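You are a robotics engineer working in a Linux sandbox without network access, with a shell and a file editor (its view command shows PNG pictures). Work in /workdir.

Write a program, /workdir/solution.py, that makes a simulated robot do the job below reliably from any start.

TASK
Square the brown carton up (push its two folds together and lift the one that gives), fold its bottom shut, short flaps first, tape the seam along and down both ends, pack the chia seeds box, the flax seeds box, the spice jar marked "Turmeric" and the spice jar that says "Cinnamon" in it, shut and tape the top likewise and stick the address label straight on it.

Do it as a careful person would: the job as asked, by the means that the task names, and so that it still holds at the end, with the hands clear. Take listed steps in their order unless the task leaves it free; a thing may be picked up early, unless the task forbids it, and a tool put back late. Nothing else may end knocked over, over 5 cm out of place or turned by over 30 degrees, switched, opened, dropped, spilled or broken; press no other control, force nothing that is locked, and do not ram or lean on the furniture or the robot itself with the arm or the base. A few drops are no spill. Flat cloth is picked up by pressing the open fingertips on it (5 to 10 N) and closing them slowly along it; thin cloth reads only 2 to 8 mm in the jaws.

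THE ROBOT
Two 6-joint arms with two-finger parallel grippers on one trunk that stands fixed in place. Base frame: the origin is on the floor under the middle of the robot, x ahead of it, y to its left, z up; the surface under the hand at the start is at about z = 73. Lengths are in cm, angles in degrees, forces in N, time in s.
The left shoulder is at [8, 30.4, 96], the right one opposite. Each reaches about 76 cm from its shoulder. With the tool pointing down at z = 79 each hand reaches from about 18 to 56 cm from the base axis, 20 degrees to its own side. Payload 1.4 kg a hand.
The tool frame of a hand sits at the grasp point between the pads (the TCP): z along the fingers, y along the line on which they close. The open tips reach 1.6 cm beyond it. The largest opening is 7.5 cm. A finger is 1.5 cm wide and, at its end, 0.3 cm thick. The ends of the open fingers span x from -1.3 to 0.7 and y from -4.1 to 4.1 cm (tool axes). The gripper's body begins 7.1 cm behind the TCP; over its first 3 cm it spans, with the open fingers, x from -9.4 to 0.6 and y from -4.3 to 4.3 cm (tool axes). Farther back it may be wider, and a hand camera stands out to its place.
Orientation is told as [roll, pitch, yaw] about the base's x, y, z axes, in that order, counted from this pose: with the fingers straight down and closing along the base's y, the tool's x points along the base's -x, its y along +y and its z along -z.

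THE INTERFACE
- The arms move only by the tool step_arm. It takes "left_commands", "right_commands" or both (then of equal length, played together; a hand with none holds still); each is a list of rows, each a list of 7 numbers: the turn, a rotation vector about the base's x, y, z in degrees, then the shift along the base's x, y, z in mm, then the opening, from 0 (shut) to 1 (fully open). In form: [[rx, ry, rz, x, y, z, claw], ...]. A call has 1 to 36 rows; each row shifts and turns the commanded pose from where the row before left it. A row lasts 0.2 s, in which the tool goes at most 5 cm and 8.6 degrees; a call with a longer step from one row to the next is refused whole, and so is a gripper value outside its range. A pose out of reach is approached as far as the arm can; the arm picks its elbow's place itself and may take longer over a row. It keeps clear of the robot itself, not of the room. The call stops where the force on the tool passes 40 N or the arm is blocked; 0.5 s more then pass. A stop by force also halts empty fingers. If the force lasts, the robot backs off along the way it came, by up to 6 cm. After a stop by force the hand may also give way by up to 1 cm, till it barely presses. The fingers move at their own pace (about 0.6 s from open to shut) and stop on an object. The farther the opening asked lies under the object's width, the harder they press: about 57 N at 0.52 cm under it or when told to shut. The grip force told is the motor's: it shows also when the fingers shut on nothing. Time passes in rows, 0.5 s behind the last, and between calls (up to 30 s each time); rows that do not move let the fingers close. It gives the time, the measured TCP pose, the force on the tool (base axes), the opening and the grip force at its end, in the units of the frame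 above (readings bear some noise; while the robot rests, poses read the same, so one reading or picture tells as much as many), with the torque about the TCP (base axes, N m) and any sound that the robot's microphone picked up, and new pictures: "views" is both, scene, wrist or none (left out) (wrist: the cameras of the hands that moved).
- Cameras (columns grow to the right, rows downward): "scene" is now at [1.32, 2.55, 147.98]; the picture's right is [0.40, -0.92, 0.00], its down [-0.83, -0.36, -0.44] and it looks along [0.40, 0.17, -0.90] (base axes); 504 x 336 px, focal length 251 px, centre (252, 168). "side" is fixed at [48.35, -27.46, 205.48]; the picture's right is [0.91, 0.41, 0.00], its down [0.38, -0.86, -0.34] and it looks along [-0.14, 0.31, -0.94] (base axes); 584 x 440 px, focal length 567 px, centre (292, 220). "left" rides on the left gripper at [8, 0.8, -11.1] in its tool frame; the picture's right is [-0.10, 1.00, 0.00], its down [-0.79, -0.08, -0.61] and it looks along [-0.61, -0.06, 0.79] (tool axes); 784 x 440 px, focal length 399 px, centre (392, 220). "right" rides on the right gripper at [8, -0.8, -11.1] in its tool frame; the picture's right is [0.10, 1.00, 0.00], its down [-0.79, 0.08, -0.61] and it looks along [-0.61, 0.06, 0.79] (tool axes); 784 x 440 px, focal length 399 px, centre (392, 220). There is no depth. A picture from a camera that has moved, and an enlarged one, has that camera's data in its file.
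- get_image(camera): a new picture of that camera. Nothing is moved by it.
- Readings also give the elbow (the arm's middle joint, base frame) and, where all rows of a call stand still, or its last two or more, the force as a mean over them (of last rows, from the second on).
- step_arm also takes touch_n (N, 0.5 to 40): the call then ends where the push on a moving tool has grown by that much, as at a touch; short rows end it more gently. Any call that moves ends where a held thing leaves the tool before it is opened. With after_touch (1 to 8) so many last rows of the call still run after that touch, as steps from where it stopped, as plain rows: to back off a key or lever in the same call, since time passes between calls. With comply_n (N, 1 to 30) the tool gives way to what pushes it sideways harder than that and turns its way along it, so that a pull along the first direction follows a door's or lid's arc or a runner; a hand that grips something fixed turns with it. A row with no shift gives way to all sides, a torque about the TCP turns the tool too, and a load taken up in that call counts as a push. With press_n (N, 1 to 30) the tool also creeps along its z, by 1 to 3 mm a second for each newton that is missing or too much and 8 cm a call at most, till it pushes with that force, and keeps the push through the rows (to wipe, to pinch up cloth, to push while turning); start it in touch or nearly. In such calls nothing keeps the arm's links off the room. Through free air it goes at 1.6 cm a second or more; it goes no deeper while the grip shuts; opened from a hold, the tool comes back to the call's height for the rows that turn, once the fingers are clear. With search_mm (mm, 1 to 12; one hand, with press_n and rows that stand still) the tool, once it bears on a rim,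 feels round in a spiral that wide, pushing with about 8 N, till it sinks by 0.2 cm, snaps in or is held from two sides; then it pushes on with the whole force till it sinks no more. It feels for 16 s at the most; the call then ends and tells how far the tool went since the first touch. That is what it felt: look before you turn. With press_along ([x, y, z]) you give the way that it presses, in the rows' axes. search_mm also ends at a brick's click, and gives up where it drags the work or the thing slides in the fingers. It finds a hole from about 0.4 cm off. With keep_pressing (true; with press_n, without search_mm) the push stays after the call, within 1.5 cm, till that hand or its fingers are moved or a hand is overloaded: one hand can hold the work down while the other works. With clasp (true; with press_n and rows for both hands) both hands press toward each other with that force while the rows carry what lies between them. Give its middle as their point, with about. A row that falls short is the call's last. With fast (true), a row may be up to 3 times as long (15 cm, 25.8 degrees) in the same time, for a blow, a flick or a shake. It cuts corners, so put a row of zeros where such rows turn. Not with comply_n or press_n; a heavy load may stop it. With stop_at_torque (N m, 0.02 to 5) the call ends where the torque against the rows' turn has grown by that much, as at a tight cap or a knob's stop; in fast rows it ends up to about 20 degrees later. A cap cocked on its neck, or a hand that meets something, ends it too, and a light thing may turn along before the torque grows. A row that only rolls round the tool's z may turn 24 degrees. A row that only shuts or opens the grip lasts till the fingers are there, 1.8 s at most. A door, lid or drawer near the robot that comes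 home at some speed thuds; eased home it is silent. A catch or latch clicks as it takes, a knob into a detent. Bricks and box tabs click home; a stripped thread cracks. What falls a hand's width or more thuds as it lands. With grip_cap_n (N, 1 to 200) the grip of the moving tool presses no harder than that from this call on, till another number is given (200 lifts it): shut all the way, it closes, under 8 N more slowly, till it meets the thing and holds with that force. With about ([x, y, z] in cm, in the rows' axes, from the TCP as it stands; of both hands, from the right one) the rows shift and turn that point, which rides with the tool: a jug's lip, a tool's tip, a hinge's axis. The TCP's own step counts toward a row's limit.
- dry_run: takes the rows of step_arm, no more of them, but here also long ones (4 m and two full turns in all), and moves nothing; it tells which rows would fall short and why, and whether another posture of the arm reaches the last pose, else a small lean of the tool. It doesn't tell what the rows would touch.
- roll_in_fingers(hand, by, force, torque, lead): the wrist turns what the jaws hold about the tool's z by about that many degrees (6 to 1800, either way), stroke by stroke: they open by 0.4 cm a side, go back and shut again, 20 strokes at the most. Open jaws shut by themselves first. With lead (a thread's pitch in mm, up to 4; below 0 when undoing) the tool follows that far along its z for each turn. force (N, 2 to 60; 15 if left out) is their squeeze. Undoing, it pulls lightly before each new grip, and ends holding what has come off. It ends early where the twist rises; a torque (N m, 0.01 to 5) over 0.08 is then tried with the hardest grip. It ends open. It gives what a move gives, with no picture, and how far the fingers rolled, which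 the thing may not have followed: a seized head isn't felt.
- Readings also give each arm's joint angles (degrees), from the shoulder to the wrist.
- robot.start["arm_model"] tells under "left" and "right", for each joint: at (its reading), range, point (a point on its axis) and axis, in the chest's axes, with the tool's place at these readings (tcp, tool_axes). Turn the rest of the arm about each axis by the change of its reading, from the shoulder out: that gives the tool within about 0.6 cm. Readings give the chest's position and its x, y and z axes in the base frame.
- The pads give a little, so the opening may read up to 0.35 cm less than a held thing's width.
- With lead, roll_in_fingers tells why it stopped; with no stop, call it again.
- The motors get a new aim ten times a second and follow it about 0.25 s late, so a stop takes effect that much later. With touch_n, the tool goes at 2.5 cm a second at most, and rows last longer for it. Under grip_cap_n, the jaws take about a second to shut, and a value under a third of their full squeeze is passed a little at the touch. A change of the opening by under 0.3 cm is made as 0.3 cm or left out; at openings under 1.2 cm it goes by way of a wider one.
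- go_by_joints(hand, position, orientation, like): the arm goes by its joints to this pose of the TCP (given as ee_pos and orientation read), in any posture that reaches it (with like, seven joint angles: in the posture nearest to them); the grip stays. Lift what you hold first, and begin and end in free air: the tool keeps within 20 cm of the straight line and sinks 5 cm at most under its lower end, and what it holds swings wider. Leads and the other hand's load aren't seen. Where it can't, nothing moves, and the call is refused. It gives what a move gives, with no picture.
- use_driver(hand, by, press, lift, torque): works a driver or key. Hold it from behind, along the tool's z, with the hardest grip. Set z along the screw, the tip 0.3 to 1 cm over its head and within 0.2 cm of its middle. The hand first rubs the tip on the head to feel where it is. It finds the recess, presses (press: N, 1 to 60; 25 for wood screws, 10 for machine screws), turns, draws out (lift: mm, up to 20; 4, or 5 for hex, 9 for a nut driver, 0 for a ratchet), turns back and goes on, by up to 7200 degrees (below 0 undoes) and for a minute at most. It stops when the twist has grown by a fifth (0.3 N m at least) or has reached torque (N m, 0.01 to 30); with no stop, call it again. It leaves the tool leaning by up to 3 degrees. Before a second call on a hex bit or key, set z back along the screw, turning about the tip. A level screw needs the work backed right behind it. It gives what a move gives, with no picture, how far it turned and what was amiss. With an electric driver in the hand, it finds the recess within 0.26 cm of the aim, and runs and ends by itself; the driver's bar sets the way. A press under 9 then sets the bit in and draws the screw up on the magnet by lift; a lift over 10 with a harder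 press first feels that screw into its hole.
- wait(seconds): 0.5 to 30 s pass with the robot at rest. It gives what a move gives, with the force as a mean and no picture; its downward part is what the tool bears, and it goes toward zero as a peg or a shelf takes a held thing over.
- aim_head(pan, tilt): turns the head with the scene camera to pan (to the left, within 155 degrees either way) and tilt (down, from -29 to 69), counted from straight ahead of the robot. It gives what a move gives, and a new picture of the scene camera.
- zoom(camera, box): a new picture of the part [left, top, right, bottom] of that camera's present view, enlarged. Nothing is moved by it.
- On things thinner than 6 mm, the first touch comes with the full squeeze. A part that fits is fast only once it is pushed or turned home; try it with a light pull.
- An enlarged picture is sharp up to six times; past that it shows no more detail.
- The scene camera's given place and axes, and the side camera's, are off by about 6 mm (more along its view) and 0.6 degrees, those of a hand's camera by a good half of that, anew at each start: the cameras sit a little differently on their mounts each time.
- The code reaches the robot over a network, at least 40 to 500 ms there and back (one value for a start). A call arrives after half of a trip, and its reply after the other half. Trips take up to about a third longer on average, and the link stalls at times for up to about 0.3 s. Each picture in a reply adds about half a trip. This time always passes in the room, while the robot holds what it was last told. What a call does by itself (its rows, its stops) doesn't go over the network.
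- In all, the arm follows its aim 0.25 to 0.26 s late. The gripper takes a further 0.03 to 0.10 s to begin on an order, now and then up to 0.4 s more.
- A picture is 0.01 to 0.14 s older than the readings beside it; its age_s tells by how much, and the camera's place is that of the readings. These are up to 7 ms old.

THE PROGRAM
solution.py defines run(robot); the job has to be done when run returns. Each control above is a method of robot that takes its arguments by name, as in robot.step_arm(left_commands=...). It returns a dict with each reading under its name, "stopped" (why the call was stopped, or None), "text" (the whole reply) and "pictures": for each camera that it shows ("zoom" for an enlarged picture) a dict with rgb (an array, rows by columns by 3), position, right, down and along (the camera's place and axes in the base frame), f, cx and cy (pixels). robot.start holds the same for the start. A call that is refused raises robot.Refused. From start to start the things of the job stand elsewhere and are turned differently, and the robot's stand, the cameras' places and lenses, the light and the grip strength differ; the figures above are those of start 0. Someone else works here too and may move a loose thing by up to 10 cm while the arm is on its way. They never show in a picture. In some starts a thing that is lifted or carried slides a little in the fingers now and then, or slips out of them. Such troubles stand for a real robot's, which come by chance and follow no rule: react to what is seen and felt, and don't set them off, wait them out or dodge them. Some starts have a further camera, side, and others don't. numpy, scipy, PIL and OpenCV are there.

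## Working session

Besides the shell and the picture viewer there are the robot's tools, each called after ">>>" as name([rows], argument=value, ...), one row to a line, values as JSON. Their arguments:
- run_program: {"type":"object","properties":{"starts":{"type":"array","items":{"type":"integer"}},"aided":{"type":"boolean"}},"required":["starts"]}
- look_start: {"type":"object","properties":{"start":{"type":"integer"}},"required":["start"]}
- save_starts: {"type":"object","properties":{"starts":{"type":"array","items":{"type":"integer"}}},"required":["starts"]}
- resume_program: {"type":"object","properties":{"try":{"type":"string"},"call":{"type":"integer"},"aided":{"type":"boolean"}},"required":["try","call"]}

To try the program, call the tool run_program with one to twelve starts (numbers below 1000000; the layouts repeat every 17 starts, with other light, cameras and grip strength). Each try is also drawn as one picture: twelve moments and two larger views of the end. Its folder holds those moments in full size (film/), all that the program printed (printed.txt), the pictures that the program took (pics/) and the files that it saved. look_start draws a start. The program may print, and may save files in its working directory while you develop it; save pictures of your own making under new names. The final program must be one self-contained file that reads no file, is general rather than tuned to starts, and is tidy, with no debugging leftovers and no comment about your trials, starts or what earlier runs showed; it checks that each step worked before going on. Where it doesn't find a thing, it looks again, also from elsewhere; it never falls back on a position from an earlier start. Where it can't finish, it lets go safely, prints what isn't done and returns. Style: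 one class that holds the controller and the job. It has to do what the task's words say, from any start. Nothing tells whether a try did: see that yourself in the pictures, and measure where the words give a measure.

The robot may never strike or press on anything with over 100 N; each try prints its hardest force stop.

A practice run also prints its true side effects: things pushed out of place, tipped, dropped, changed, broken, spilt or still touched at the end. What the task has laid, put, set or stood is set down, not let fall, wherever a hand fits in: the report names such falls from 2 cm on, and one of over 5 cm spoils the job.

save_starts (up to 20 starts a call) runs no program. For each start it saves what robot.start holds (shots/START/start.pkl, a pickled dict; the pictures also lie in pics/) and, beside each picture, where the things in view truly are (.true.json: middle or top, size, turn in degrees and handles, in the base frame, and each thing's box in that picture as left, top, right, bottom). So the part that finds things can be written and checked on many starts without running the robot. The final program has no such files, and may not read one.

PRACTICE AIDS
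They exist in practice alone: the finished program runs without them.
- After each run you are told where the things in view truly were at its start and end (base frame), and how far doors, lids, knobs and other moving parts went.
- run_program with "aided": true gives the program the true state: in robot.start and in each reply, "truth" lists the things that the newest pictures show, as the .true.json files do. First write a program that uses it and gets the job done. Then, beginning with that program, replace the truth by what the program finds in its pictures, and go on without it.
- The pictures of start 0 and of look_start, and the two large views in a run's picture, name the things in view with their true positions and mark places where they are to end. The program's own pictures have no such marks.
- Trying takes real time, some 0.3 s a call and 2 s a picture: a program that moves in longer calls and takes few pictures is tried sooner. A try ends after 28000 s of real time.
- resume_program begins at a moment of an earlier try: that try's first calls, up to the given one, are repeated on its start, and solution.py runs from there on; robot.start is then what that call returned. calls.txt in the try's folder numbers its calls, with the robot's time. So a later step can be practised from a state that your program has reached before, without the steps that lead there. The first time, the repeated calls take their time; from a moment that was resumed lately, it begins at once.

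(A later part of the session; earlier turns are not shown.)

```bash
cd /workdir && cat src/b_vision.py src/c_control.py
```

```text
# ---------------------------------------------------------------- fitting shapes to pictures

def tones(rgb):
    """Lightness, blueness and greenness; the last two hardly change with the strength of the light."""
    mix = np.array([[1 / 3, -1, -.5], [1 / 3, 0, 1], [1 / 3, 1, -.5]], np.float32)
    return np.log(rgb.astype(np.float32) + 8) @ mix


def edge_field(picture, blur):
    """How clearly an edge runs through each pixel, as a vector that points at twice the angle of its normal."""
    fields = picture.setdefault('fields', {})
    blur = max(.8, 2 ** (round(2 * math.log2(blur)) / 2))
    if blur not in fields:
        step = max(1, int(blur / 1.3))
        height, width = np.array(picture['rgb'].shape[:2]) // step
        image = tones(cv2.resize(picture['rgb'][:height * step, :width * step], (width, height),
                                 interpolation=cv2.INTER_AREA))
        image = cv2.GaussianBlur(image, (0, 0), blur / step) * np.float32((1, 2.5, 2))
        gx, gy = (cv2.Sobel(image, -1, *order) * math.hypot(blur, 1) / step / 3.2 for order in ((1, 0), (0, 1)))
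        tensor = np.stack([(gx * gx - gy * gy).sum(-1), 2 * (gx * gy).sum(-1), (gx * gx + gy * gy).sum(-1)], -1)
        tensor = cv2.GaussianBlur(tensor, (0, 0), .7)
        energy = tensor[..., 2]
        ridge = energy / (cv2.dilate(energy, np.ones((3, 3))) + 1e-9)
        fields[blur] = tensor[..., :2] * (ridge / (energy + .16**2))[..., None], step
    return fields[blur]


def box_edges(solid):
    points = corners(solid)
    return points[[(a, a | bit) for bit in (1, 2, 4) for a in range(8) if not a & bit], :]


def ring_edges(frame, centre, radius, count=24):
    angles = np.linspace(0, 360, count + 1)
    points = apply(frame, centre + radius * (1.004 * np.outer(cos(angles), X) + np.outer(sin(angles), Y)))
    return np.stack([points[:-1], points[1:]], 1)


def hidden(eye, points, solids, balls=None):
    """Which points lie behind boxes or balls."""
    result = np.zeros(len(points), bool)
    for frame, half in solids:
        start, way = (eye - frame[:3, 3]) @ frame[:3, :3], (points - eye) @ frame[:3, :3] + 1e-9
        ends = (np.array([-1, 1])[:, None, None] * np.maximum(half - .04, .001) - start) / way
        enter, leave = ends.min(0).max(-1), ends.max(0).min(-1)
        result |= (enter < leave) & (enter < .999) & (leave > 0)
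    if balls is not None:
        offsets = balls[0] - eye
        along = (unit(points - eye) @ offsets.T).clip(0, np.linalg.norm(points - eye, axis=1)[:, None])
        reached = eye + unit(points - eye)[:, None] * along[..., None]
        result |= (np.linalg.norm(reached - balls[0], axis=-1) < balls[1]).any(1)
    return result


def edge_scorer(picture, model, values, spread, blur):
    """A function that tells for many changes of a model's values how well each of its visible edge points fits."""
    edges, solids = model(values)
    counts = np.ceil(np.linalg.norm(edges[:, 1] - edges[:, 0], axis=1) / max(.5, 1.5 * blur)).astype(int)
    which = np.repeat(np.arange(len(edges)), counts)
    share = np.concatenate([(np.arange(count) + .5) / count for count in counts])[:, None]

    def points_on(lines):
        return lines[which, 0] * (1 - share) + lines[which, 1] * share

    points, direction = points_on(edges), unit(edges[which, 1] - edges[which, 0])
    depth = (points - picture['position']) @ picture['along']
    pixels = project(picture, points)
    tangent = (project(picture, points + .1 * direction) - pixels) * 10 * depth[:, None] / picture['f']
    seen = ((depth > 3) & (pixels > 2).all(1) & (pixels < np.array(picture['rgb'].shape[1::-1]) - 3).all(1)
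            & ~hidden(picture['position'], points, solids + picture.get('solids', []), picture.get('balls')))
    weights = np.linalg.norm(tangent[seen], axis=1).clip(0, 1)
    slopes = np.stack([(project(picture, points_on(model(values + .02 * change)[0])) - pixels)[seen] / .02
                       for change in np.diag(spread)])
    tangent = unit(tangent[seen])
    normal = np.stack([tangent[:, 1]**2 - tangent[:, 0]**2, -2 * tangent[:, 0] * tangent[:, 1]], -1)
    field, step = edge_field(picture, blur * picture['f'] / max(3, np.median(depth)))

    def score(changes):
        if not seen.any():
            return np.zeros(len(changes))
        moved = pixels[seen] + np.tensordot(changes, slopes, 1)
        return (sample(field, (moved + .5) / step - .5) * normal).sum(-1).clip(-.1, 1) @ weights

    return score, weights.sum()


def fit_model(pictures, model, guess, spread, blurs=(.7, .35, .18, .08), pull=.01):
    """Moves a model's values, each within about its spread, until its edges lie on those of the pictures.

    The model turns values into edges and the boxes that hide them. Returns the values and a score up to 1.
    """
    random = np.random.default_rng(0)
    guess, spread = np.array(guess, float), np.array(spread, float)
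    values, reach, quality = guess, .8, 0
    for blur in blurs:
        scorers = [edge_scorer(picture, model, values, spread, blur) for picture in pictures]
        total = sum(weight for _, weight in scorers) + 10
        best, scatter = np.zeros(len(guess)), np.full(len(guess), reach)
        for count in (900, 300, 300, 200, 200, 200):
            trials = random.normal(size=(count, len(guess))) * scatter
            alone = np.eye(len(guess))[random.integers(len(guess), size=count // 3)]
            trials[:count // 3] = alone * random.normal(size=alone.shape) * reach
            trials[0] = 0
            trials += best
            scores = sum(score(trials) for score, _ in scorers) / total
            order = np.argsort(pull * ((trials + (values - guess) / spread)**2).sum(1) - scores)[:12]
            best, quality = trials[order[0]], scores[order[0]]
            scatter = np.minimum(trials[order].std(0) + .1 * scatter, .8 * scatter)
        values, reach = values + best * spread, reach * .45
    return values, quality


def fit_best(pictures, model, guesses, spread, keep=3, blurs=(.7, .35, .18, .08)):
    """Fits from many guesses roughly, and from the best of those finely."""
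    rough = sorted((fit_model(pictures, model, guess, spread, blurs[:2]) for guess in guesses), key=lambda f: -f[1])
    return max((fit_model(pictures, model, values, np.array(spread) / 3, blurs[1:]) for values, _ in rough[:keep]),
               key=lambda fit: fit[1])


def table_grid(low, high, pitch, height):
    return np.stack(np.meshgrid(np.arange(low[0], high[0], pitch), np.arange(low[1], high[1], pitch), height,
                                indexing='ij'), -1)[:, :, 0]


def top_view(picture, points):
    """The tones that a picture shows at a grid of points; NaN where it does not show them."""
    depth = (points - picture['position']) @ picture['along']
    pixels = np.where(depth[..., None] > 1, project(picture, points), -9).clip(-9, 9999)
    size = (points[1, 0, 0] - points[0, 0, 0]) * picture['f'] / np.median(abs(depth))
    image = tones(sample(cv2.GaussianBlur(picture['rgb'], (0, 0), max(.3, .4 * size)), pixels))
    free = np.ones(picture['rgb'].shape[:2], np.float32)
    for centre, radius in zip(*picture.get('balls', ((), ()))):
        distance = (centre - picture['position']) @ picture['along']
        if distance > radius + 1:
            cv2.circle(free, project(picture, centre).astype(int).tolist(), int(radius * picture['f'] / distance), 0, -1)
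    image[sample(free, pixels) < .99] = np.nan
    return image


def grain(image):
    """The fine pattern of a top view with its contrast evened out; 0 where nothing is known."""
    known = np.isfinite(image[..., 0]).astype(np.float32)
    light = np.nan_to_num(image[..., 0] + image[..., 1])
    fine, coarse = (cv2.GaussianBlur(light, (0, 0), s) / (cv2.GaussianBlur(known, (0, 0), s) + 1e-6) for s in (.9, 4.5))
    return np.tanh((fine - coarse) / .05) * cv2.erode(known, np.ones((3, 3)))


def match_patches(pattern, reference, half, reach):
    """For patches of a pattern: their row and column, their shift in the reference, and how firmly it is fixed."""
    matches = []
    margin = half + reach
    for i, j in zip(*grid(*(range(margin, size - margin, half) for size in pattern.shape))):
        patch = pattern[i - half:i + half + 1, j - half:j + half + 1]
        window = reference[i - margin:i + margin + 1, j - margin:j + margin + 1]
        if (patch != 0).mean() < .6 or (window != 0).mean() < .6:
            continue
        fit = cv2.matchTemplate(window, patch, cv2.TM_CCOEFF_NORMED)
        u, v = np.unravel_index(fit.argmax(), fit.shape)
        if fit[u, v] > .35 and 0 < min(u, v) and max(u, v) < 2 * reach:
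            peak = fit[u - 1:u + 2, v - 1:v + 2].astype(float)
            mixed = (peak[0, 2] + peak[2, 0] - peak[0, 0] - peak[2, 2]) / 4
            bend = np.array([[-np.diff(peak[:, 1], 2)[0], mixed], [mixed, -np.diff(peak[1], 2)[0]]])
            strengths, axes = np.linalg.eigh(bend)
            if strengths[0] > .002:
                rise = np.array([peak[2, 1] - peak[0, 1], peak[1, 2] - peak[1, 0]]) / 2
                offset = np.array([u, v]) - reach + np.linalg.solve(bend, rise).clip(-1, 1)
                matches.append((i, j, offset, np.sqrt(np.minimum(strengths / .1, 1))[:, None] * axes.T))
    return matches


def best_places(evidence, points, size, count, against=2.5, yaws=range(0, 180, 5)):
    """Where (x, y, yaw) a rectangle covers more of the evidence than a band around it does."""
    pitch = points[1, 0, 0] - points[0, 0, 0]
    reach = int((np.hypot(*size) / 2 + against) / pitch) + 1
    u, v = np.mgrid[-reach:reach + 1, -reach:reach + 1] * pitch
    scores = []
    for yaw in yaws:
        beyond = np.maximum(abs(u * cos(yaw) + v * sin(yaw)) - size[0] / 2, abs(v * cos(yaw) - u * sin(yaw)) - size[1] / 2)
        inside, band = beyond < 0, (beyond >= 0) & (beyond < against)
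        kernel = inside / inside.sum() - band / band.sum()
        scores.append(cv2.filter2D(np.nan_to_num(evidence).astype(np.float32), -1, kernel.astype(np.float32)))
    scores, places = np.array(scores), []
    for _ in range(count):
        k, i, j = np.unravel_index(scores.argmax(), scores.shape)
        places.append(np.array([*points[i, j, :2], yaws[k]]))
        scores[:, np.linalg.norm(points - points[i, j], axis=-1) < .8 * min(size)] = -9
    return places


class CartonPacker:
    """Controls the two arms and does the job."""

    def __init__(self, robot):
        self.robot = robot
        self.reading = robot.start
        self.random = np.random.default_rng(0)
        self.heard = ''
        # What the calibration finds: the joints' offsets and give under load, and how bases and cameras sit.
        self.errors = {hand: np.zeros(10) for hand in SIDE}
        self.base_error = {hand: np.eye(4) for hand in SIDE}
        self.mount_error = {hand: np.eye(4) for hand in SIDE}
        self.head_error = np.eye(4)
        self.head = None
        # What each arm was last told: as the controller knows it, and as pose and wrench in the room.
        self.told = {hand: self.read_pose(hand) for hand in SIDE}
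        self.aim = {hand: (self.hand_pose(hand), np.zeros(6)) for hand in SIDE}
        self.opening = {hand: self.reading[hand + '_gripper_width'] for hand in SIDE}
        self.load = {hand: None for hand in SIDE}
        # Obstacles by name, each a list of boxes.
        self.solids = {
            'table': [box(np.eye(4), (10, -120, 50), (150, 120, TABLE))],
            'robot': [box(np.eye(4), (-30, -43, 80), (15, 43, 89.5)), box(np.eye(4), (-14, -5, 88), (0, 5, 145)),
                      box(np.eye(4), (-14, -11, 139), (7, 11, 160))],
            'room': [box(np.eye(4), (-30, 68, 50), (150, 120, 200)), box(np.eye(4), (80, -120, 50), (150, 120, 200))],
            'unknown': [box(np.eye(4), (10, -120, 50), (150, 120, 83)), box(np.eye(4), (62, -12, 50), (99, 60, 105))]}
        self.carton = None
        self.things = {}

    # ------------------------------------------------------------ readings and kinematics

    def call(self, name, **arguments):
        reply = getattr(self.robot, name)(**arguments)
        if 'left_ee_pos' in reply:
            self.reading = reply
        self.heard += ''.join(line for line in reply['text'].splitlines() if line.startswith('heard'))
        return reply

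    def read_pose(self, hand):
        rotation = Rotation.from_euler('xyz', self.reading[hand + '_orientation'], degrees=True).as_matrix()
        return pose(rotation @ DOWN, self.reading[hand + '_ee_pos'])

    @staticmethod
    def joint_error(hand, angles, errors):
        return errors[:6] + np.r_[0, errors[6:10], 0] * own_weight(hand, angles)

    def hand_angles(self, hand):
        angles = inverse(hand, self.read_pose(hand))[0]
        return angles + self.joint_error(hand, angles, self.errors[hand])

    def pose_at(self, hand, angles):
        return self.base_error[hand] @ forward(hand, angles)[0]

    def hand_pose(self, hand):
        """Where the hand truly is."""
        return self.pose_at(hand, self.hand_angles(hand))

    def fingertip(self, hand):
        return apply(self.hand_pose(hand), TIP * Z)

    def width(self, hand):
        return self.reading[hand + '_gripper_width']

    def solve(self, hand, frames):
        """True joint angles for poses, and their margin to the limits and to full stretch in degrees."""
        angles, slack = inverse(hand, np.linalg.inv(self.base_error[hand]) @ frames)
        read = angles - self.errors[hand][:6]
        margin = np.minimum(read - LOWER - (0, 0, 0, 0, 6, 0), UPPER - (0, 0, 0, 0, 6, 0) - read).min(-1)
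        return angles, np.minimum(margin, 8 * slack)

    def aimed_angles(self, hand):
        return self.solve(hand, self.aim[hand][0])[0]

    # ------------------------------------------------------------ keeping clear

    def balls(self, hand, angles=None, opening=None):
        angles = self.aimed_angles(hand) if angles is None else angles
        opening = self.opening[hand] if opening is None else opening
        load = self.load[hand]['balls'] if self.load[hand] else np.zeros((0, 4))
        centres, radii = arm_balls(hand, angles, opening, load)
        return apply(self.base_error[hand], centres), radii

    def obstacles(self, without=()):
        solids = dict(self.solids)
        if self.carton:
            solids.update({name: [panel] for name, panel in carton_panels(self.carton).items()})
        return [solid for name, group in solids.items() if name not in without for solid in group]

    def clearance(self, hand, angles, obstacles, opening=None, tips=0, other=None):
        """The room around an arm in each posture; so many balls from each fingertip up do not count.

        other holds the other arm's balls, as it stands if left out; () leaves that arm out.
        """
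        centres, radii = self.balls(hand, angles, opening)
        centres, radii = centres[..., 2 * tips:, :], radii[2 * tips:]
        room = np.full(centres.shape[:-2], 9.)
        flat = centres.reshape(-1, 3)
        low, high = flat.min(0) - 9, flat.max(0) + 9
        for solid in obstacles:
            extent = corners(solid)
            if (extent.max(0) > low).all() and (extent.min(0) < high).all():
                room = np.minimum(room, (box_distance(centres[..., :-2, :], solid) - radii[:-2]).min(-1))
        other = self.balls(OTHER[hand]) if other is None else other
        own = (centres[..., -4:, :], radii[-4:] - .5)
        pairs = [(centres[..., :-13, :], radii[:-13], *own)] + ([(centres, radii, *other)] if other else [])
        for mine, my_radii, theirs, their_radii in pairs:
            square = ((mine**2).sum(-1)[..., :, None] + (theirs**2).sum(-1)[..., None, :]
                      - 2 * mine @ np.swapaxes(theirs, -1, -2))
            gaps = np.sqrt(np.maximum(square, 0)) - my_radii[:, None] - their_radii
            room = np.minimum(room, gaps.min((-1, -2)) - .5)
        return room

    def rate(self, hand, candidates, obstacles, **options):
        """How comfortably the arm passes each row of poses: below 0 it cannot, 1 is ample."""
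        angles, margin = self.solve(hand, candidates)
        jump = abs(np.diff(angles, axis=1)).max((1, 2), initial=0)
        rating = np.minimum(np.minimum((margin.min(1) - 1) / 8, (100 - jump) / 20), 1.)
        hopeful = np.flatnonzero(rating > -.5)
        for part in np.array_split(hopeful, len(hopeful) * candidates.shape[1] // 1500 + 1):
            if len(part):
                room = self.clearance(hand, angles[part], obstacles, **options).min(1)
                rating[part] = np.minimum(rating[part], room / 1.2)
        return rating

    def choose(self, what, rating, cost=0, least=-.15):
        """The index of the best of the rated ways to do something."""
        best = int(np.argmax(np.where(rating > least, rating - cost, rating - 1000)))
        if rating[best] <= least:
            raise Trouble('found no way to ' + what)
        return best

    def plan(self, hand, start, goal, obstacles):
        """Joint angles at the corners of a free way (two trees of postures grown towards each other)."""
        weights = np.array([.7, .7, .6, .4, .35, .25])
        ends = np.array([start, goal])
        end_room = self.clearance(hand, ends, obstacles) - .25

        def free(a, b):
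            steps = int(np.linalg.norm((b - a) * weights) / 1.2) + 2
            way = a + (b - a) * np.linspace(0, 1, steps)[:, None]
            from_ends = np.linalg.norm((way[:, None] - ends) * weights, axis=-1)
            needed = np.minimum((end_room + .12 * np.maximum(from_ends - 2, 0)).min(1), 2.5)
            return (self.clearance(hand, way, obstacles) >= needed).all()

        way = [start, goal] if free(start, goal) else None
        trees = [[[start]], [[goal]]]
        low, high = LOWER + self.errors[hand][:6] + 8, UPPER + self.errors[hand][:6] - 8
        for attempt in range(1500):
            if way:
                break
            grown, met = trees[attempt % 2], trees[1 - attempt % 2]
            spread = self.random.uniform(8, 50)
            wish = start + (goal - start) * self.random.uniform() + self.random.normal(0, spread, 6) + (0, -10, 0, 0, 0, 0)
            wish = np.clip(wish, low + (0, 0, 15, 0, 8, 0), high - (0, 0, 0, 0, 8, 0))
            branch = min(grown, key=lambda b: np.linalg.norm((b[-1] - wish) * weights))
            wish = branch[-1] + (wish - branch[-1]) * min(1, 35 / np.linalg.norm((wish - branch[-1]) * weights))
            if free(branch[-1], wish):
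                grown.append(branch + [wish])
                for twig in sorted(met, key=lambda b: np.linalg.norm((b[-1] - wish) * weights))[:2]:
                    if free(wish, twig[-1]):
                        way = (grown[-1] + twig[::-1])[::-1 if attempt % 2 else 1]
                        break
        if not way:
            raise Trouble(f'found no free way for the {hand} arm')
        for _ in range(12 if len(way) > 2 else 0):
            a, b = np.sort(self.random.uniform(-.5, len(way) - .5, 2)).clip(0, len(way) - 1)
            first, last = (way[int(t)] + (way[math.ceil(t)] - way[int(t)]) * (t % 1) for t in (a, b))
            if math.ceil(b) - int(a) > 1 and free(first, last):
                way = way[:math.ceil(a)] + [first, last] + way[int(b) + 1:]
        return way

    # ------------------------------------------------------------ moving

    def follow(self, ways, step=2., hold=1, openings=None, **options):
        """Leads hands through waypoints, each a pose or (pose, wrench that the hand exerts about its TCP).

        The joints are soft, so a wrench is made by aiming each joint as far beyond its place as it will give.
        """
        traces = {hand: [self.aim[hand]] for hand in ways}
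        for waypoints in zip(*ways.values()):
            legs, count = {}, 1
            for hand, waypoint in zip(ways, waypoints):
                first, pushed = traces[hand][-1]
                last, push = waypoint if isinstance(waypoint, tuple) else (waypoint, np.zeros(6))
                turned, moved = between(first, last), last[:3, 3] - first[:3, 3]
                legs[hand] = first, pushed, turned, moved, push - pushed
                effort = np.linalg.norm((push - pushed) * (1, 1, 1, .05, .05, .05))
                count = max(count, math.ceil(np.linalg.norm(moved) / step + effort / 2.5 - 1e-6),
                            math.ceil(np.linalg.norm(turned) / min(7, 3 + 2 * step) + effort / 5 - 1e-6))
            for hand, (first, pushed, turned, moved, more) in legs.items():
                traces[hand] += [(pose(spin(turned * t) @ first[:3, :3], first[:3, 3] + moved * t), pushed + more * t)
                                 for t in np.arange(1, count + 1) / count]
        self.opening.update(openings or {})
        targets = {hand: self.commands(hand, trace[1:] + trace[-1:] * hold) for hand, trace in traces.items()}
        reply = self.send(targets, options)
        self.aim.update({hand: trace[-1] for hand, trace in traces.items()})
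        return reply

    def commands(self, hand, trace):
        """The poses to tell the controller so that the hand takes the poses and exerts the wrenches."""
        frames, wrenches = np.array([t[0] for t in trace]), np.array([t[1] for t in trace])
        angles, margin = self.solve(hand, frames)
        if margin.min() < -10:
            raise Trouble(f'the {hand} arm cannot reach that far')
        if self.load[hand]:
            lift = self.load[hand]['weight'] * Z
            wrenches[:, :3] += lift
            wrenches[:, 3:] += np.cross(frames[:, :3, :3] @ self.load[hand]['centre'], lift)
        angles = angles + joint_torques(hand, angles, wrenches) / STIFFNESS \
            - self.joint_error(hand, angles, self.errors[hand])
        return forward(hand, np.clip(angles, LOWER + (.5, .5, 16, .5, 2, .5), UPPER - (.5, .5, .5, .5, 2, .5)))[0]

    def send(self, targets, options):
        """Turns the poses into rows and plays them."""
        moves = {}
        for hand, frames in targets.items():
            before = np.concatenate([self.told[hand][None], frames[:-1]])
            moves[hand] = np.hstack([between(before, frames), 10 * (frames - before)[:, :3, 3]])
        splits = np.max([np.maximum(np.linalg.norm(move[:, :3], axis=1) / 8.4, np.linalg.norm(move[:, 3:], axis=1) / 49)
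                         for move in moves.values()], 0).astype(int) + 1
        rows = {hand: [[*row, min(1., self.opening[hand] / FULL_OPENING)]
                       for row in np.repeat(move / splits[:, None], splits, 0).round(5).tolist()]
                for hand, move in moves.items()}
        total = int(splits.sum())
        for part in np.array_split(np.arange(total), math.ceil(total / 36)):
            reply = self.call('step_arm', **{hand + '_commands': rows[hand][part[0]:part[-1] + 1] for hand in rows},
                              **options)
            if reply['stopped'] or 'out of reach' in reply['text']:
                for hand in rows:
                    self.told[hand], self.aim[hand] = self.read_pose(hand), (self.hand_pose(hand), np.zeros(6))
                raise Trouble('an arm was stopped: ' + str(reply['stopped'] or 'out of reach'))
        self.told.update({hand: frames[-1] for hand, frames in targets.items()})
        return reply

    def move(self, hand, *waypoints, opening=None, **options):
        return self.follow({hand: waypoints}, openings=None if opening is None else {hand: opening}, **options)

    def grip(self, hand, opening, hold=3, **options):
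        return self.move(hand, self.aim[hand], opening=opening, hold=hold, **options)

    def travel(self, hand, goal, opening=None, without=(), **options):
        """Takes a hand to a pose round all that is in its way."""
        if opening is not None and abs(opening - self.opening[hand]) > .05:
            self.grip(hand, opening, hold=1)
        angles = self.solve(hand, goal)[0]
        way = self.plan(hand, self.aimed_angles(hand), angles, self.obstacles(without))
        frames = []
        for a, b in zip(way, way[1:]):
            fine = self.pose_at(hand, a + (b - a) * np.linspace(0, 1, 12)[:, None])
            count = max(np.linalg.norm(np.diff(fine[:, :3, 3], axis=0), axis=1).sum() / 3.4,
                        np.linalg.norm(between(fine[:-1], fine[1:]), axis=1).sum() / 6, abs(b - a).max() / 7)
            if count > .01:
                speeds = np.r_[.5, np.ones(math.ceil(count) - 1), .5]
                frames += list(self.pose_at(hand, a + (b - a) * (np.cumsum(speeds) / speeds.sum())[:, None]))
        return self.move(hand, *frames, goal, step=4.5, **options)

    def park(self, *hands):
        for hand in hands or SIDE:
            goal = standing(20, 55 * SIDE[hand], 60 * SIDE[hand], 100) @ pose(DOWN)
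            if not np.allclose(goal, self.aim[hand][0], atol=.01):
                self.travel(hand, goal, hold=0)
```

```bash
cd /workdir && cat src/d_capture.py src/e_calibrate.py dev/wrap.py dev/cap.py S.py tools/mock2.py; cat /tmp/t3.py; cat /tmp/t1.py; ls /tmp/*.py /tmp/*.pkl
```

```text
    def photo(self, points, scale=3):
        """An enlarged picture of the head camera that shows the points, put together from tiles of equal exposure."""
        size = np.array(self.head['rgb'].shape[1::-1])
        tile, overlap = size // scale, 3
        pixels = project(self.head, points)
        low, high = np.clip(pixels.min(0), 0, size), np.clip(pixels.max(0), 0, size)
        counts = np.maximum(np.ceil((high - low - overlap) / (tile - overlap)), 1).astype(int)
        extent = np.minimum(counts * (tile - overlap) + overlap, size)
        origin = np.clip((low + high - extent) / 2, 0, size - extent).astype(int)
        image = np.full((*(extent[::-1] * scale), 3), np.nan, np.float32)
        for index in itertools.product(*map(range, counts)):
            corner = np.minimum(index * (tile - overlap), extent - tile)
            part = self.call('zoom', camera='scene', box=np.r_[origin + corner, origin + corner + tile].tolist())
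            part = cv2.resize(part['pictures']['zoom']['rgb'], tuple(tile * scale)).astype(np.float32)
            (left, top), (right, bottom) = corner * scale, (corner + tile) * scale
            window = image[top:bottom, left:right]
            shared = (window.max(-1) < 245) & (part.max(-1) < 245)
            window[:] = part * window[shared].sum(0) / part[shared].sum(0) if shared.sum() > 50 else part
        image *= min(1.6, 235 / np.percentile(image, 99.5))
        picture = dict(self.head, rgb=image.clip(0, 255).astype(np.uint8), f=self.head['f'] * scale,
                       cx=(self.head['cx'] - origin[0]) * scale, cy=(self.head['cy'] - origin[1]) * scale)
        return seen_from(picture, camera_pose(picture) @ self.head_error)

    def overview(self):
        return self.photo(corners(box(np.eye(4), (17, -72, TABLE), (72, 54, TABLE + 4))))

    def hand_views(self, hand, target, count=8):
        """Pictures of the table around a point from the hand's camera in many different postures."""
        n = 6000
        along = unit(self.random.uniform((-.1, -1.2, -1), (1.3, 1.2, -1), (n, 3)))
        tips = target + self.random.uniform((-20, -16, 14), (8, 16, 27), (n, 3))
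        frames = tool(along, self.random.normal(size=(n, 3)) * (1, 1, 0), tips)
        eye, gaze = apply(frames, (8, 0, -11)), frames[:, :3, :3] @ unit((-.45, 0, .9))
        spot = eye + gaze * ((TABLE - eye[:, 2]) / np.minimum(gaze[:, 2], -.1))[:, None]
        frames = frames[(gaze[:, 2] < -.68) & (np.linalg.norm(spot - target, axis=1) < 10) & (eye[:, 2] > 94)]
        angles, margin = self.solve(hand, frames)
        angles = angles[margin > 8]
        angles = angles[self.clearance(hand, angles, self.obstacles()) > 3.5]
        chosen = [0]
        while len(chosen) < count:
            apart = np.linalg.norm((angles[:, None] - angles[chosen]) * (1, 1, 1, 1, 1, .5), axis=-1)
            chosen.append(int(apart.min(1).argmax()))
        views = []
        while chosen:
            nearest = min(chosen, key=lambda k: abs(angles[k] - self.aimed_angles(hand)).max())
            chosen.remove(nearest)
            reply = self.travel(hand, self.pose_at(hand, angles[nearest]), FULL_OPENING, hold=2, views='wrist')
            views.append(dict(reply['pictures'][hand], hand=hand, read=self.read_pose(hand)))
        self.park(hand)
        return views


    def calibrate(self, reference, views):
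        """Finds the errors of the head camera and of both arms from the table's pattern in all their pictures."""
        per_arm = [1, 1.5, 1.5, 3, 2, 5, .08, .12, .4, .3, 1.2, .6, .5, .6, 1, 0, .45, .45, .45, .35, .35, .35]
        spread = np.array([.7, .7, 1.2, .6, .6, .6] + 2 * per_arm)
        angles = {hand: inverse(hand, np.array([view['read'] for view in views if view['hand'] == hand]))[0]
                  for hand in SIDE}
        mounts = np.array([np.linalg.inv(view['read']) @ camera_pose(view) for view in views])

        def slip(values, about):
            return shift(values[:3] + about) @ pose(spin(values[3:6])) @ shift(-np.array(about))

        def unpack(values):
            values = values * spread
            return slip(values, (0, 0, 0)), {
                hand: (part[:10], slip(part[10:], (6, 30 * SIDE[hand], 92)), slip(part[16:], (8, 0, -11)))
                for hand, part in zip(SIDE, values[6:].reshape(2, -1))}

        def cameras(values):
            head_error, arms = unpack(values)
            hands = [base @ forward(hand, angles[hand] + self.joint_error(hand, angles[hand], errors))[0] @ mount
                     for hand, (errors, base, mount) in arms.items()]
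            return seen_from(reference, camera_pose(reference) @ head_error), np.concatenate(hands) @ mounts

        def misfit(values, tolerance):
            head, eyes = cameras(values)
            way = (eyes[which, :3, :3] @ directions[..., None])[..., 0]
            spots = eyes[which, :3, 3] + way * ((heights - eyes[which, 2, 3]) / way[:, 2])[:, None]
            apart = (firmness @ (spots - on_level(head, targets, heights))[:, :2, None])[..., 0] / pitch
            return np.r_[(apart / (1 + (apart**2).sum(1, keepdims=True) / tolerance**2)**.38).ravel(), values * 1.5]

        values = np.zeros(len(spread))
        for pitch, half, reach in ((.35, 17, 20), (.25, 16, 9), (.14, 18, 6), (.11, 20, 4)):
            head, eyes = cameras(values)
            points = table_grid((12, -62), (82, 26), pitch, TABLE)
            for panel in carton_panels(self.carton).values():
                over = box_distance(points * (1, 1, 0) + panel[0][2, 3] * Z, panel) < .4
                points[over, 2] = np.maximum(points[over, 2], panel[0][2, 3] + BOARD / 2)
            image = top_view(head, points)
            if pitch < .2:
                raised = abs(self.paleness(image) - .1) > .55
                image[cv2.dilate(raised.astype(np.uint8), np.ones((7, 7))) > 0] = np.nan
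            pattern, found = grain(image), []
            for k, view in enumerate(views):
                centres, radii = hand_balls(FULL_OPENING)
                picture = dict(seen_from(view, eyes[k]),
                               balls=(apply(eyes[k] @ np.linalg.inv(mounts[k]), centres), radii * 1.2 + .6))
                image = top_view(picture, points)
                image[np.linalg.norm(points - picture['position'], axis=-1) > 50] = np.nan
                found += [(k, (points[i, j] - eyes[k, :3, 3]) @ eyes[k, :3, :3], points[i, j, 2],
                           project(head, points[i, j] + np.r_[offset * pitch, 0]), firm)
                          for i, j, offset, firm in match_patches(grain(image), pattern, half, reach)]
            if len(found) < 60:
                raise Trouble('the hand cameras show too little of the table')
            which, directions, heights, targets, firmness = map(np.array, zip(*found))
            for tolerance in (8, 2) if reach > 15 else (1,):
                values = least_squares(misfit, values, args=(tolerance,), ftol=1e-4, max_nfev=25).x
        left_over = np.linalg.norm(misfit(values, 99)[:-len(values)].reshape(-1, 2), axis=1) * pitch
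        self.debug = values * spread, [(float(np.median(left_over[which == k])) if (which == k).any() else 9, int((which == k).sum())) for k in range(len(views))]
        if any(np.median(left_over[(which < len(angles['left'])) == left]) > .15 for left in (True, False)):
            raise Trouble('the pictures of head and hands do not agree')
        head_error, arms = unpack(values)
        self.head_error = self.head_error @ head_error
        for hand in SIDE:
            self.errors[hand], self.base_error[hand], self.mount_error[hand] = arms[hand]
            self.aim[hand] = self.hand_pose(hand), np.zeros(6)

    def paleness(self, image):
        """0 for the table's wood, about .35 for the carton and 1 for the trays."""
        return (image[..., 1] - self.wood) / .57
import pickle, base64, zlib, time, traceback
np.set_printoptions(precision=2, suppress=True, linewidth=170)
def pack(o):
    if isinstance(o, dict):
        return {k: (('png', cv2.imencode('.png', v)[1].tobytes()) if k == 'rgb' else pack(v)) for k, v in o.items()}
    return type(o)(pack(v) for v in o) if isinstance(o, (list, tuple)) else o
def unpack(o):
    if isinstance(o, dict):
        return {k: (cv2.imdecode(np.frombuffer(v[1], np.uint8), 1) if k == 'rgb' else unpack(v)) for k, v in o.items()}
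    return type(o)(unpack(v) for v in o) if isinstance(o, (list, tuple)) else o
def keep(name, o): pickle.dump(pack(o), open(name + '.pkl', 'wb'))
def fetch(name): return unpack(pickle.load(open(name, 'rb')))
class Dev(CartonPacker):
    def __init__(s, robot):
        super().__init__(robot); s.n = 0; s.truth = robot.start.get('truth', []); s.t0 = time.time()
        if STATE:
            d = unpack(pickle.loads(base64.b64decode(STATE))); d.pop('reading', None); s.__dict__.update(d)
    def call(s, name, **a):
        r = super().call(name, **a); s.n += 1
        if 'truth' in r: s.truth = r['truth']
        if name == 'step_arm' and (r['stopped'] or 'out of reach' in r['text']):
            print(f'[{s.n}] STOP', [l for l in r['text'].splitlines() if not l.startswith(('left_', 'right_', 'clock', 'chest', 'head'))])
            for h in SIDE:
                if h + '_commands' in a:
                    print('  ', h, 'now', r[h + '_joint angles'], 'F', r[h + '_contact_force'])
                    if s.verbose: print(np.c_[np.arange(1, len(s.sent[h]) + 1), inverse(h, s.sent[h])[0], inverse(h, s.sent[h])[1]].round(0))
        return r
    verbose = False
    def send(s, targets, options):
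        s.sent = targets; return super().send(targets, options)
    def state(s):
        d = {k: v for k, v in s.__dict__.items() if k not in ('robot', 'truth', 't0') and not callable(v)}
        d['reading'] = {k: v for k, v in s.reading.items() if k not in ('pictures', 'truth')}
        if d['head']: d['head'] = dict(d['head'], rgb=0 * d['head']['rgb'])
        return d
    def mark(s, tag):
        keep(f'st_{s.n:04d}_{tag}', s.state()); print(f"[{s.n}] {tag} t={s.reading['clock']:.0f} real={time.time()-s.t0:.0f} cpu={time.process_time():.0f}")
    def true(s, name): return [t for t in s.truth if t['name'] == name]
    def tell(s, tag='', look=True):
        if look: s.call('get_image', camera='scene')
        print(f'[{s.n}]', tag, ' '.join((t['name'][13:].replace('bottom','B').replace('top','T').replace(' flap','').replace(' wall','W').replace(' ','')+'=%.0f'%t['now'] if 'now' in t else f"C={t['centre']} yaw {t['yaw']} tilt {t['tilt']}") for t in sorted(s.truth,key=lambda t:t['name']) if t['name'].startswith('brown') and 'inside' not in t['name'] and ('now' not in t or abs(t['now'])>1.5) and not t['name'].endswith(('back wall','left wall'))))
def run(robot):
    b = Dev(robot)
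    b.head = b.call('aim_head', pan=-5, tilt=63)['pictures']['scene']
    b.park()
    keep('overview', b.overview())
    target = np.array([42, -18, TABLE])
    keep('fine', b.photo(corners(box(np.eye(4), (22, -44, TABLE), (64, 8, TABLE + 1))), 6))
    keep('views', b.hand_views('left', target) + b.hand_views('right', target)); b.mark('views')
    b.call('aim_head', pan=150, tilt=-20)
"""from S import * : the program's code for offline work"""
import glob as _g, sys as _s
_src=''.join(open(f).read() for f in sorted(_g.glob('/workdir/src/[a-y]_*.py')))+'\n\nSTATE=None\n'+open('/workdir/dev/wrap.py').read()
open('/tmp/S_src.py','w').write(_src)
exec(compile(_src,'/tmp/S_src.py','exec'))
import glob, json, os, sys
from PIL import Image
def loadpic(f):
    d=json.load(open(f.replace('.png','.json')))
    d={k:(np.array(v) if isinstance(v,list) else v) for k,v in d.items()}
    d['rgb']=np.array(Image.open(f).convert('RGB')); return d
def sheet(ims,cols,scale=1,out='/workdir/view/a.png'):
    ims=[cv2.resize(i,None,fx=scale,fy=scale,interpolation=cv2.INTER_AREA if scale<1 else cv2.INTER_CUBIC) for i in ims]
    ims=[i if i.ndim==3 else np.dstack([i]*3) for i in ims]
    h=max(i.shape[0] for i in ims); w=max(i.shape[1] for i in ims); rows=-(-len(ims)//cols)
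    M=np.zeros((h*rows,w*cols,3),np.uint8)
    for k,i in enumerate(ims): M[k//cols*h:k//cols*h+i.shape[0],k%cols*w:k%cols*w+i.shape[1]]=i
    Image.fromarray(M).save(out)
def label(im,t): 
    im=np.ascontiguousarray(im); cv2.putText(im,str(t),(3,22),0,.8,(0,0,0),4); cv2.putText(im,str(t),(3,22),0,.8,(255,255,0),2); return im
if os.path.exists('/workdir/view/a.png'): os.remove('/workdir/view/a.png')
def truth(s):
    T={}
    for f in glob.glob(f'/workdir/shots/{s%17}/pics/*.true.json'):
        for t in json.load(open(f))['things']:
            if t not in T.setdefault(t['name'],[]) and all(t.get('centre')!=u.get('centre') for u in T[t['name']]): T[t['name']].append(t)
    return T
def latest(s,name): return fetch(sorted(glob.glob(f'/workdir/runs/*_start{s}/{name}.pkl'))[-1])
def draw(pic,model,values,im=None,col=(0,255,255),crop=3):
    im=pic['rgb'].copy() if im is None else im; edges,solids=model(np.array(values,float))
    P=np.concatenate([np.linspace(a,b,max(2,int(np.linalg.norm(b-a)/.45))) for a,b in edges])
    P=P[~hidden(pic['position'],P,solids+pic.get('solids',[]),pic.get('balls'))]; uv=project(pic,P)
    for u,v in uv:
        if 0<=u<im.shape[1]-1 and 0<=v<im.shape[0]-1: im[int(round(v)),int(round(u))]=col; 
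    if crop is None: return im
    m=crop*pic['f']/80; lo=np.maximum(uv.min(0)-m,0).astype(int); hi=(uv.max(0)+m).astype(int)
    return im[lo[1]:hi[1],lo[0]:hi[0]]
class Still:
    def __init__(s,start): s.start=pickle.load(open(f'/workdir/shots/{start%17}/start.pkl','rb'))
"""runs solution.py against a robot that only follows its commands"""
import runpy,os,numpy as np,sys,traceback,pickle
os.makedirs('/tmp/mock',exist_ok=True); os.chdir('/tmp/mock')
g=runpy.run_path('/workdir/solution.py'); G=g['run'].__globals__; Ro=g['Rotation']; DOWN=g['DOWN']
class M:
    def __init__(s,start):
        s.st=pickle.load(open(f'/workdir/shots/{start}/start.pkl','rb')); s.t=0; s.rows=0
        s.P={h:(np.array(s.st[h+'_ee_pos']),Ro.from_euler('xyz',s.st[h+'_orientation'],degrees=True).as_matrix()@DOWN) for h in ('left','right')}; s.w={'left':7.49,'right':7.49}; s.start=s.rep()
    def rep(s):
        p=s.st['pictures']; r={'stopped':None,'text':'','truth':[],'clock':s.t,'pictures':dict(p,zoom=p['scene'])}
        for h,(p,R) in s.P.items(): r.update({h+'_ee_pos':p,h+'_orientation':Ro.from_matrix(R@DOWN).as_euler('xyz',degrees=True),h+'_contact_force':[0,0,0],h+'_ft_torque':[0,0,0],h+'_gripper_width':s.w[h]})
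        return r
    def step_arm(s,**k):
        for h in s.P:
            rows=k.get(h+'_commands',[]); assert len(rows)<=36; s.t+=.2*len(rows)
            for r in rows:
                if np.linalg.norm(r[:3])>8.6 or np.linalg.norm(r[3:6])>50: print('LONG ROW',h,r,file=sys.stderr)
                p,R=s.P[h]; s.P[h]=(p+np.array(r[3:6])/10,Ro.from_rotvec(r[:3],degrees=True).as_matrix()@R); s.w[h]=7.49*r[6]
        s.t+=.8; return s.rep()
    def __getattr__(s,n): return lambda **k:s.rep()
for st in map(int,sys.argv[1:] or [3]):
    try: g['run'](M(st)); print('mock ok',st)
    except Exception: print(st,''.join(l for l in traceback.format_exc().splitlines(True)[3:] if '^^' not in l and '~~' not in l)[-1200:])
import sys; sys.path.insert(0,'/workdir')
import S; from S import *
model=lambda v:outline(carton_panels(lying_carton(*v,2)).values())
D=pickle.load(open('/tmp/free.pkl','rb'))
for s in D:
    o=latest(s,'overview'); views=latest(s,'views'); T=truth(s)['brown carton'][0]; T=np.r_[T['centre'][:2],T['yaw']]
    b=Dev(Still(s)); t=time.time()
    b.wood=np.nanpercentile(top_view(o,table_grid((18,-75),(75,55),.4,73.8))[...,1],30)
    v,q=fit_model([o],model,T,(1,1,2)); b.carton=lying_carton(*v,2)
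    b.calibrate(o,views); o2=seen_from(o,camera_pose(o)@b.head_error); v,q=fit_model([o2],model,T,(1,1,2))
    G=standing(*v)@np.linalg.inv(standing(*T)); E=[]
    for d in D[s]:
        h=d['hand']; a=inverse(h,d['read'])[0]; F=b.pose_at(h,a+b.joint_error(h,a,b.errors[h]))@b.mount_error[h]
        if d['n']>90: E.append((F-G@d['true'])[:3,3])
    d,e=b.debug; print(s,'carton',v-T,'q %.2f'%q,'head',d[:6],'%.0fs'%(time.time()-t),'err',np.mean(E,0),np.std(E,0)); print('   ',' '.join(f'{100*a:.0f}/{n}' for a,n in e))
    keep(f'/tmp/cal{s}',b.state())
import sys; sys.path.insert(0,'/workdir')
from S import *
def lying(x,y,yaw,skew=2): return dict(frame=standing(x,y,yaw,TABLE+BOARD+WIDTH/2)@turn(X,90),skew=skew,upper=np.zeros(4),lower=np.zeros(4))
def model(v):
    P=list(carton_panels(lying(*v)).values()); return np.concatenate([box_edges(p) for p in P]),P
ims=[]
for s in range(14):
    o=latest(s,'overview'); t=time.time(); T=truth(s)['brown carton'][0]
    a,G=top_view(o,73.8,(18,-75),(75,55),.4); b=a[...,1]; w=np.nanpercentile(b,30); white=np.nanpercentile(b,85); u=(b-w)/(white-w)
    ev=np.where(u>.65,-.1,u.clip(-.2,.4))
    C=best_places(ev,G,(31,22.6),2)
    gs=[(*(c[:2]-6.5*np.array([cos(c[2]+k),sin(c[2]+k)])),c[2]+k) for c in C for k in (0,-180)]
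    R=[fit_model([o],model,g,(1,1,4)) for g in gs]
    v,q=max(R,key=lambda r:r[1]); f=latest(s,'fine'); v2,q2=fit_model([f],model,v,(.3,.3,1),(.18,.08,.04))
    print(s,'w %.2f %.2f'%(w,white),np.r_[v[:2]-T['centre'][:2],wrap(v[2]-T['yaw'])],v2-v,np.array([r[1] for r in R]),'%.2f %.1fs'%(q2,time.time()-t))
    if s in(5,10): ims.append(draw(f,model,v2))
sheet(ims,2,1.2)
/tmp/S_src.py
/tmp/cal0.pkl
/tmp/cal10.pkl
/tmp/cal12.pkl
/tmp/cal13.pkl
/tmp/cal3.pkl
/tmp/cal4.pkl
/tmp/cal5.pkl
/tmp/cal8.pkl
/tmp/free.pkl
/tmp/mont.py
/tmp/t.py
/tmp/t1.py
/tmp/t2.py
/tmp/t3.py
/tmp/t4.py
/tmp/t5.py
/tmp/t6.py
```

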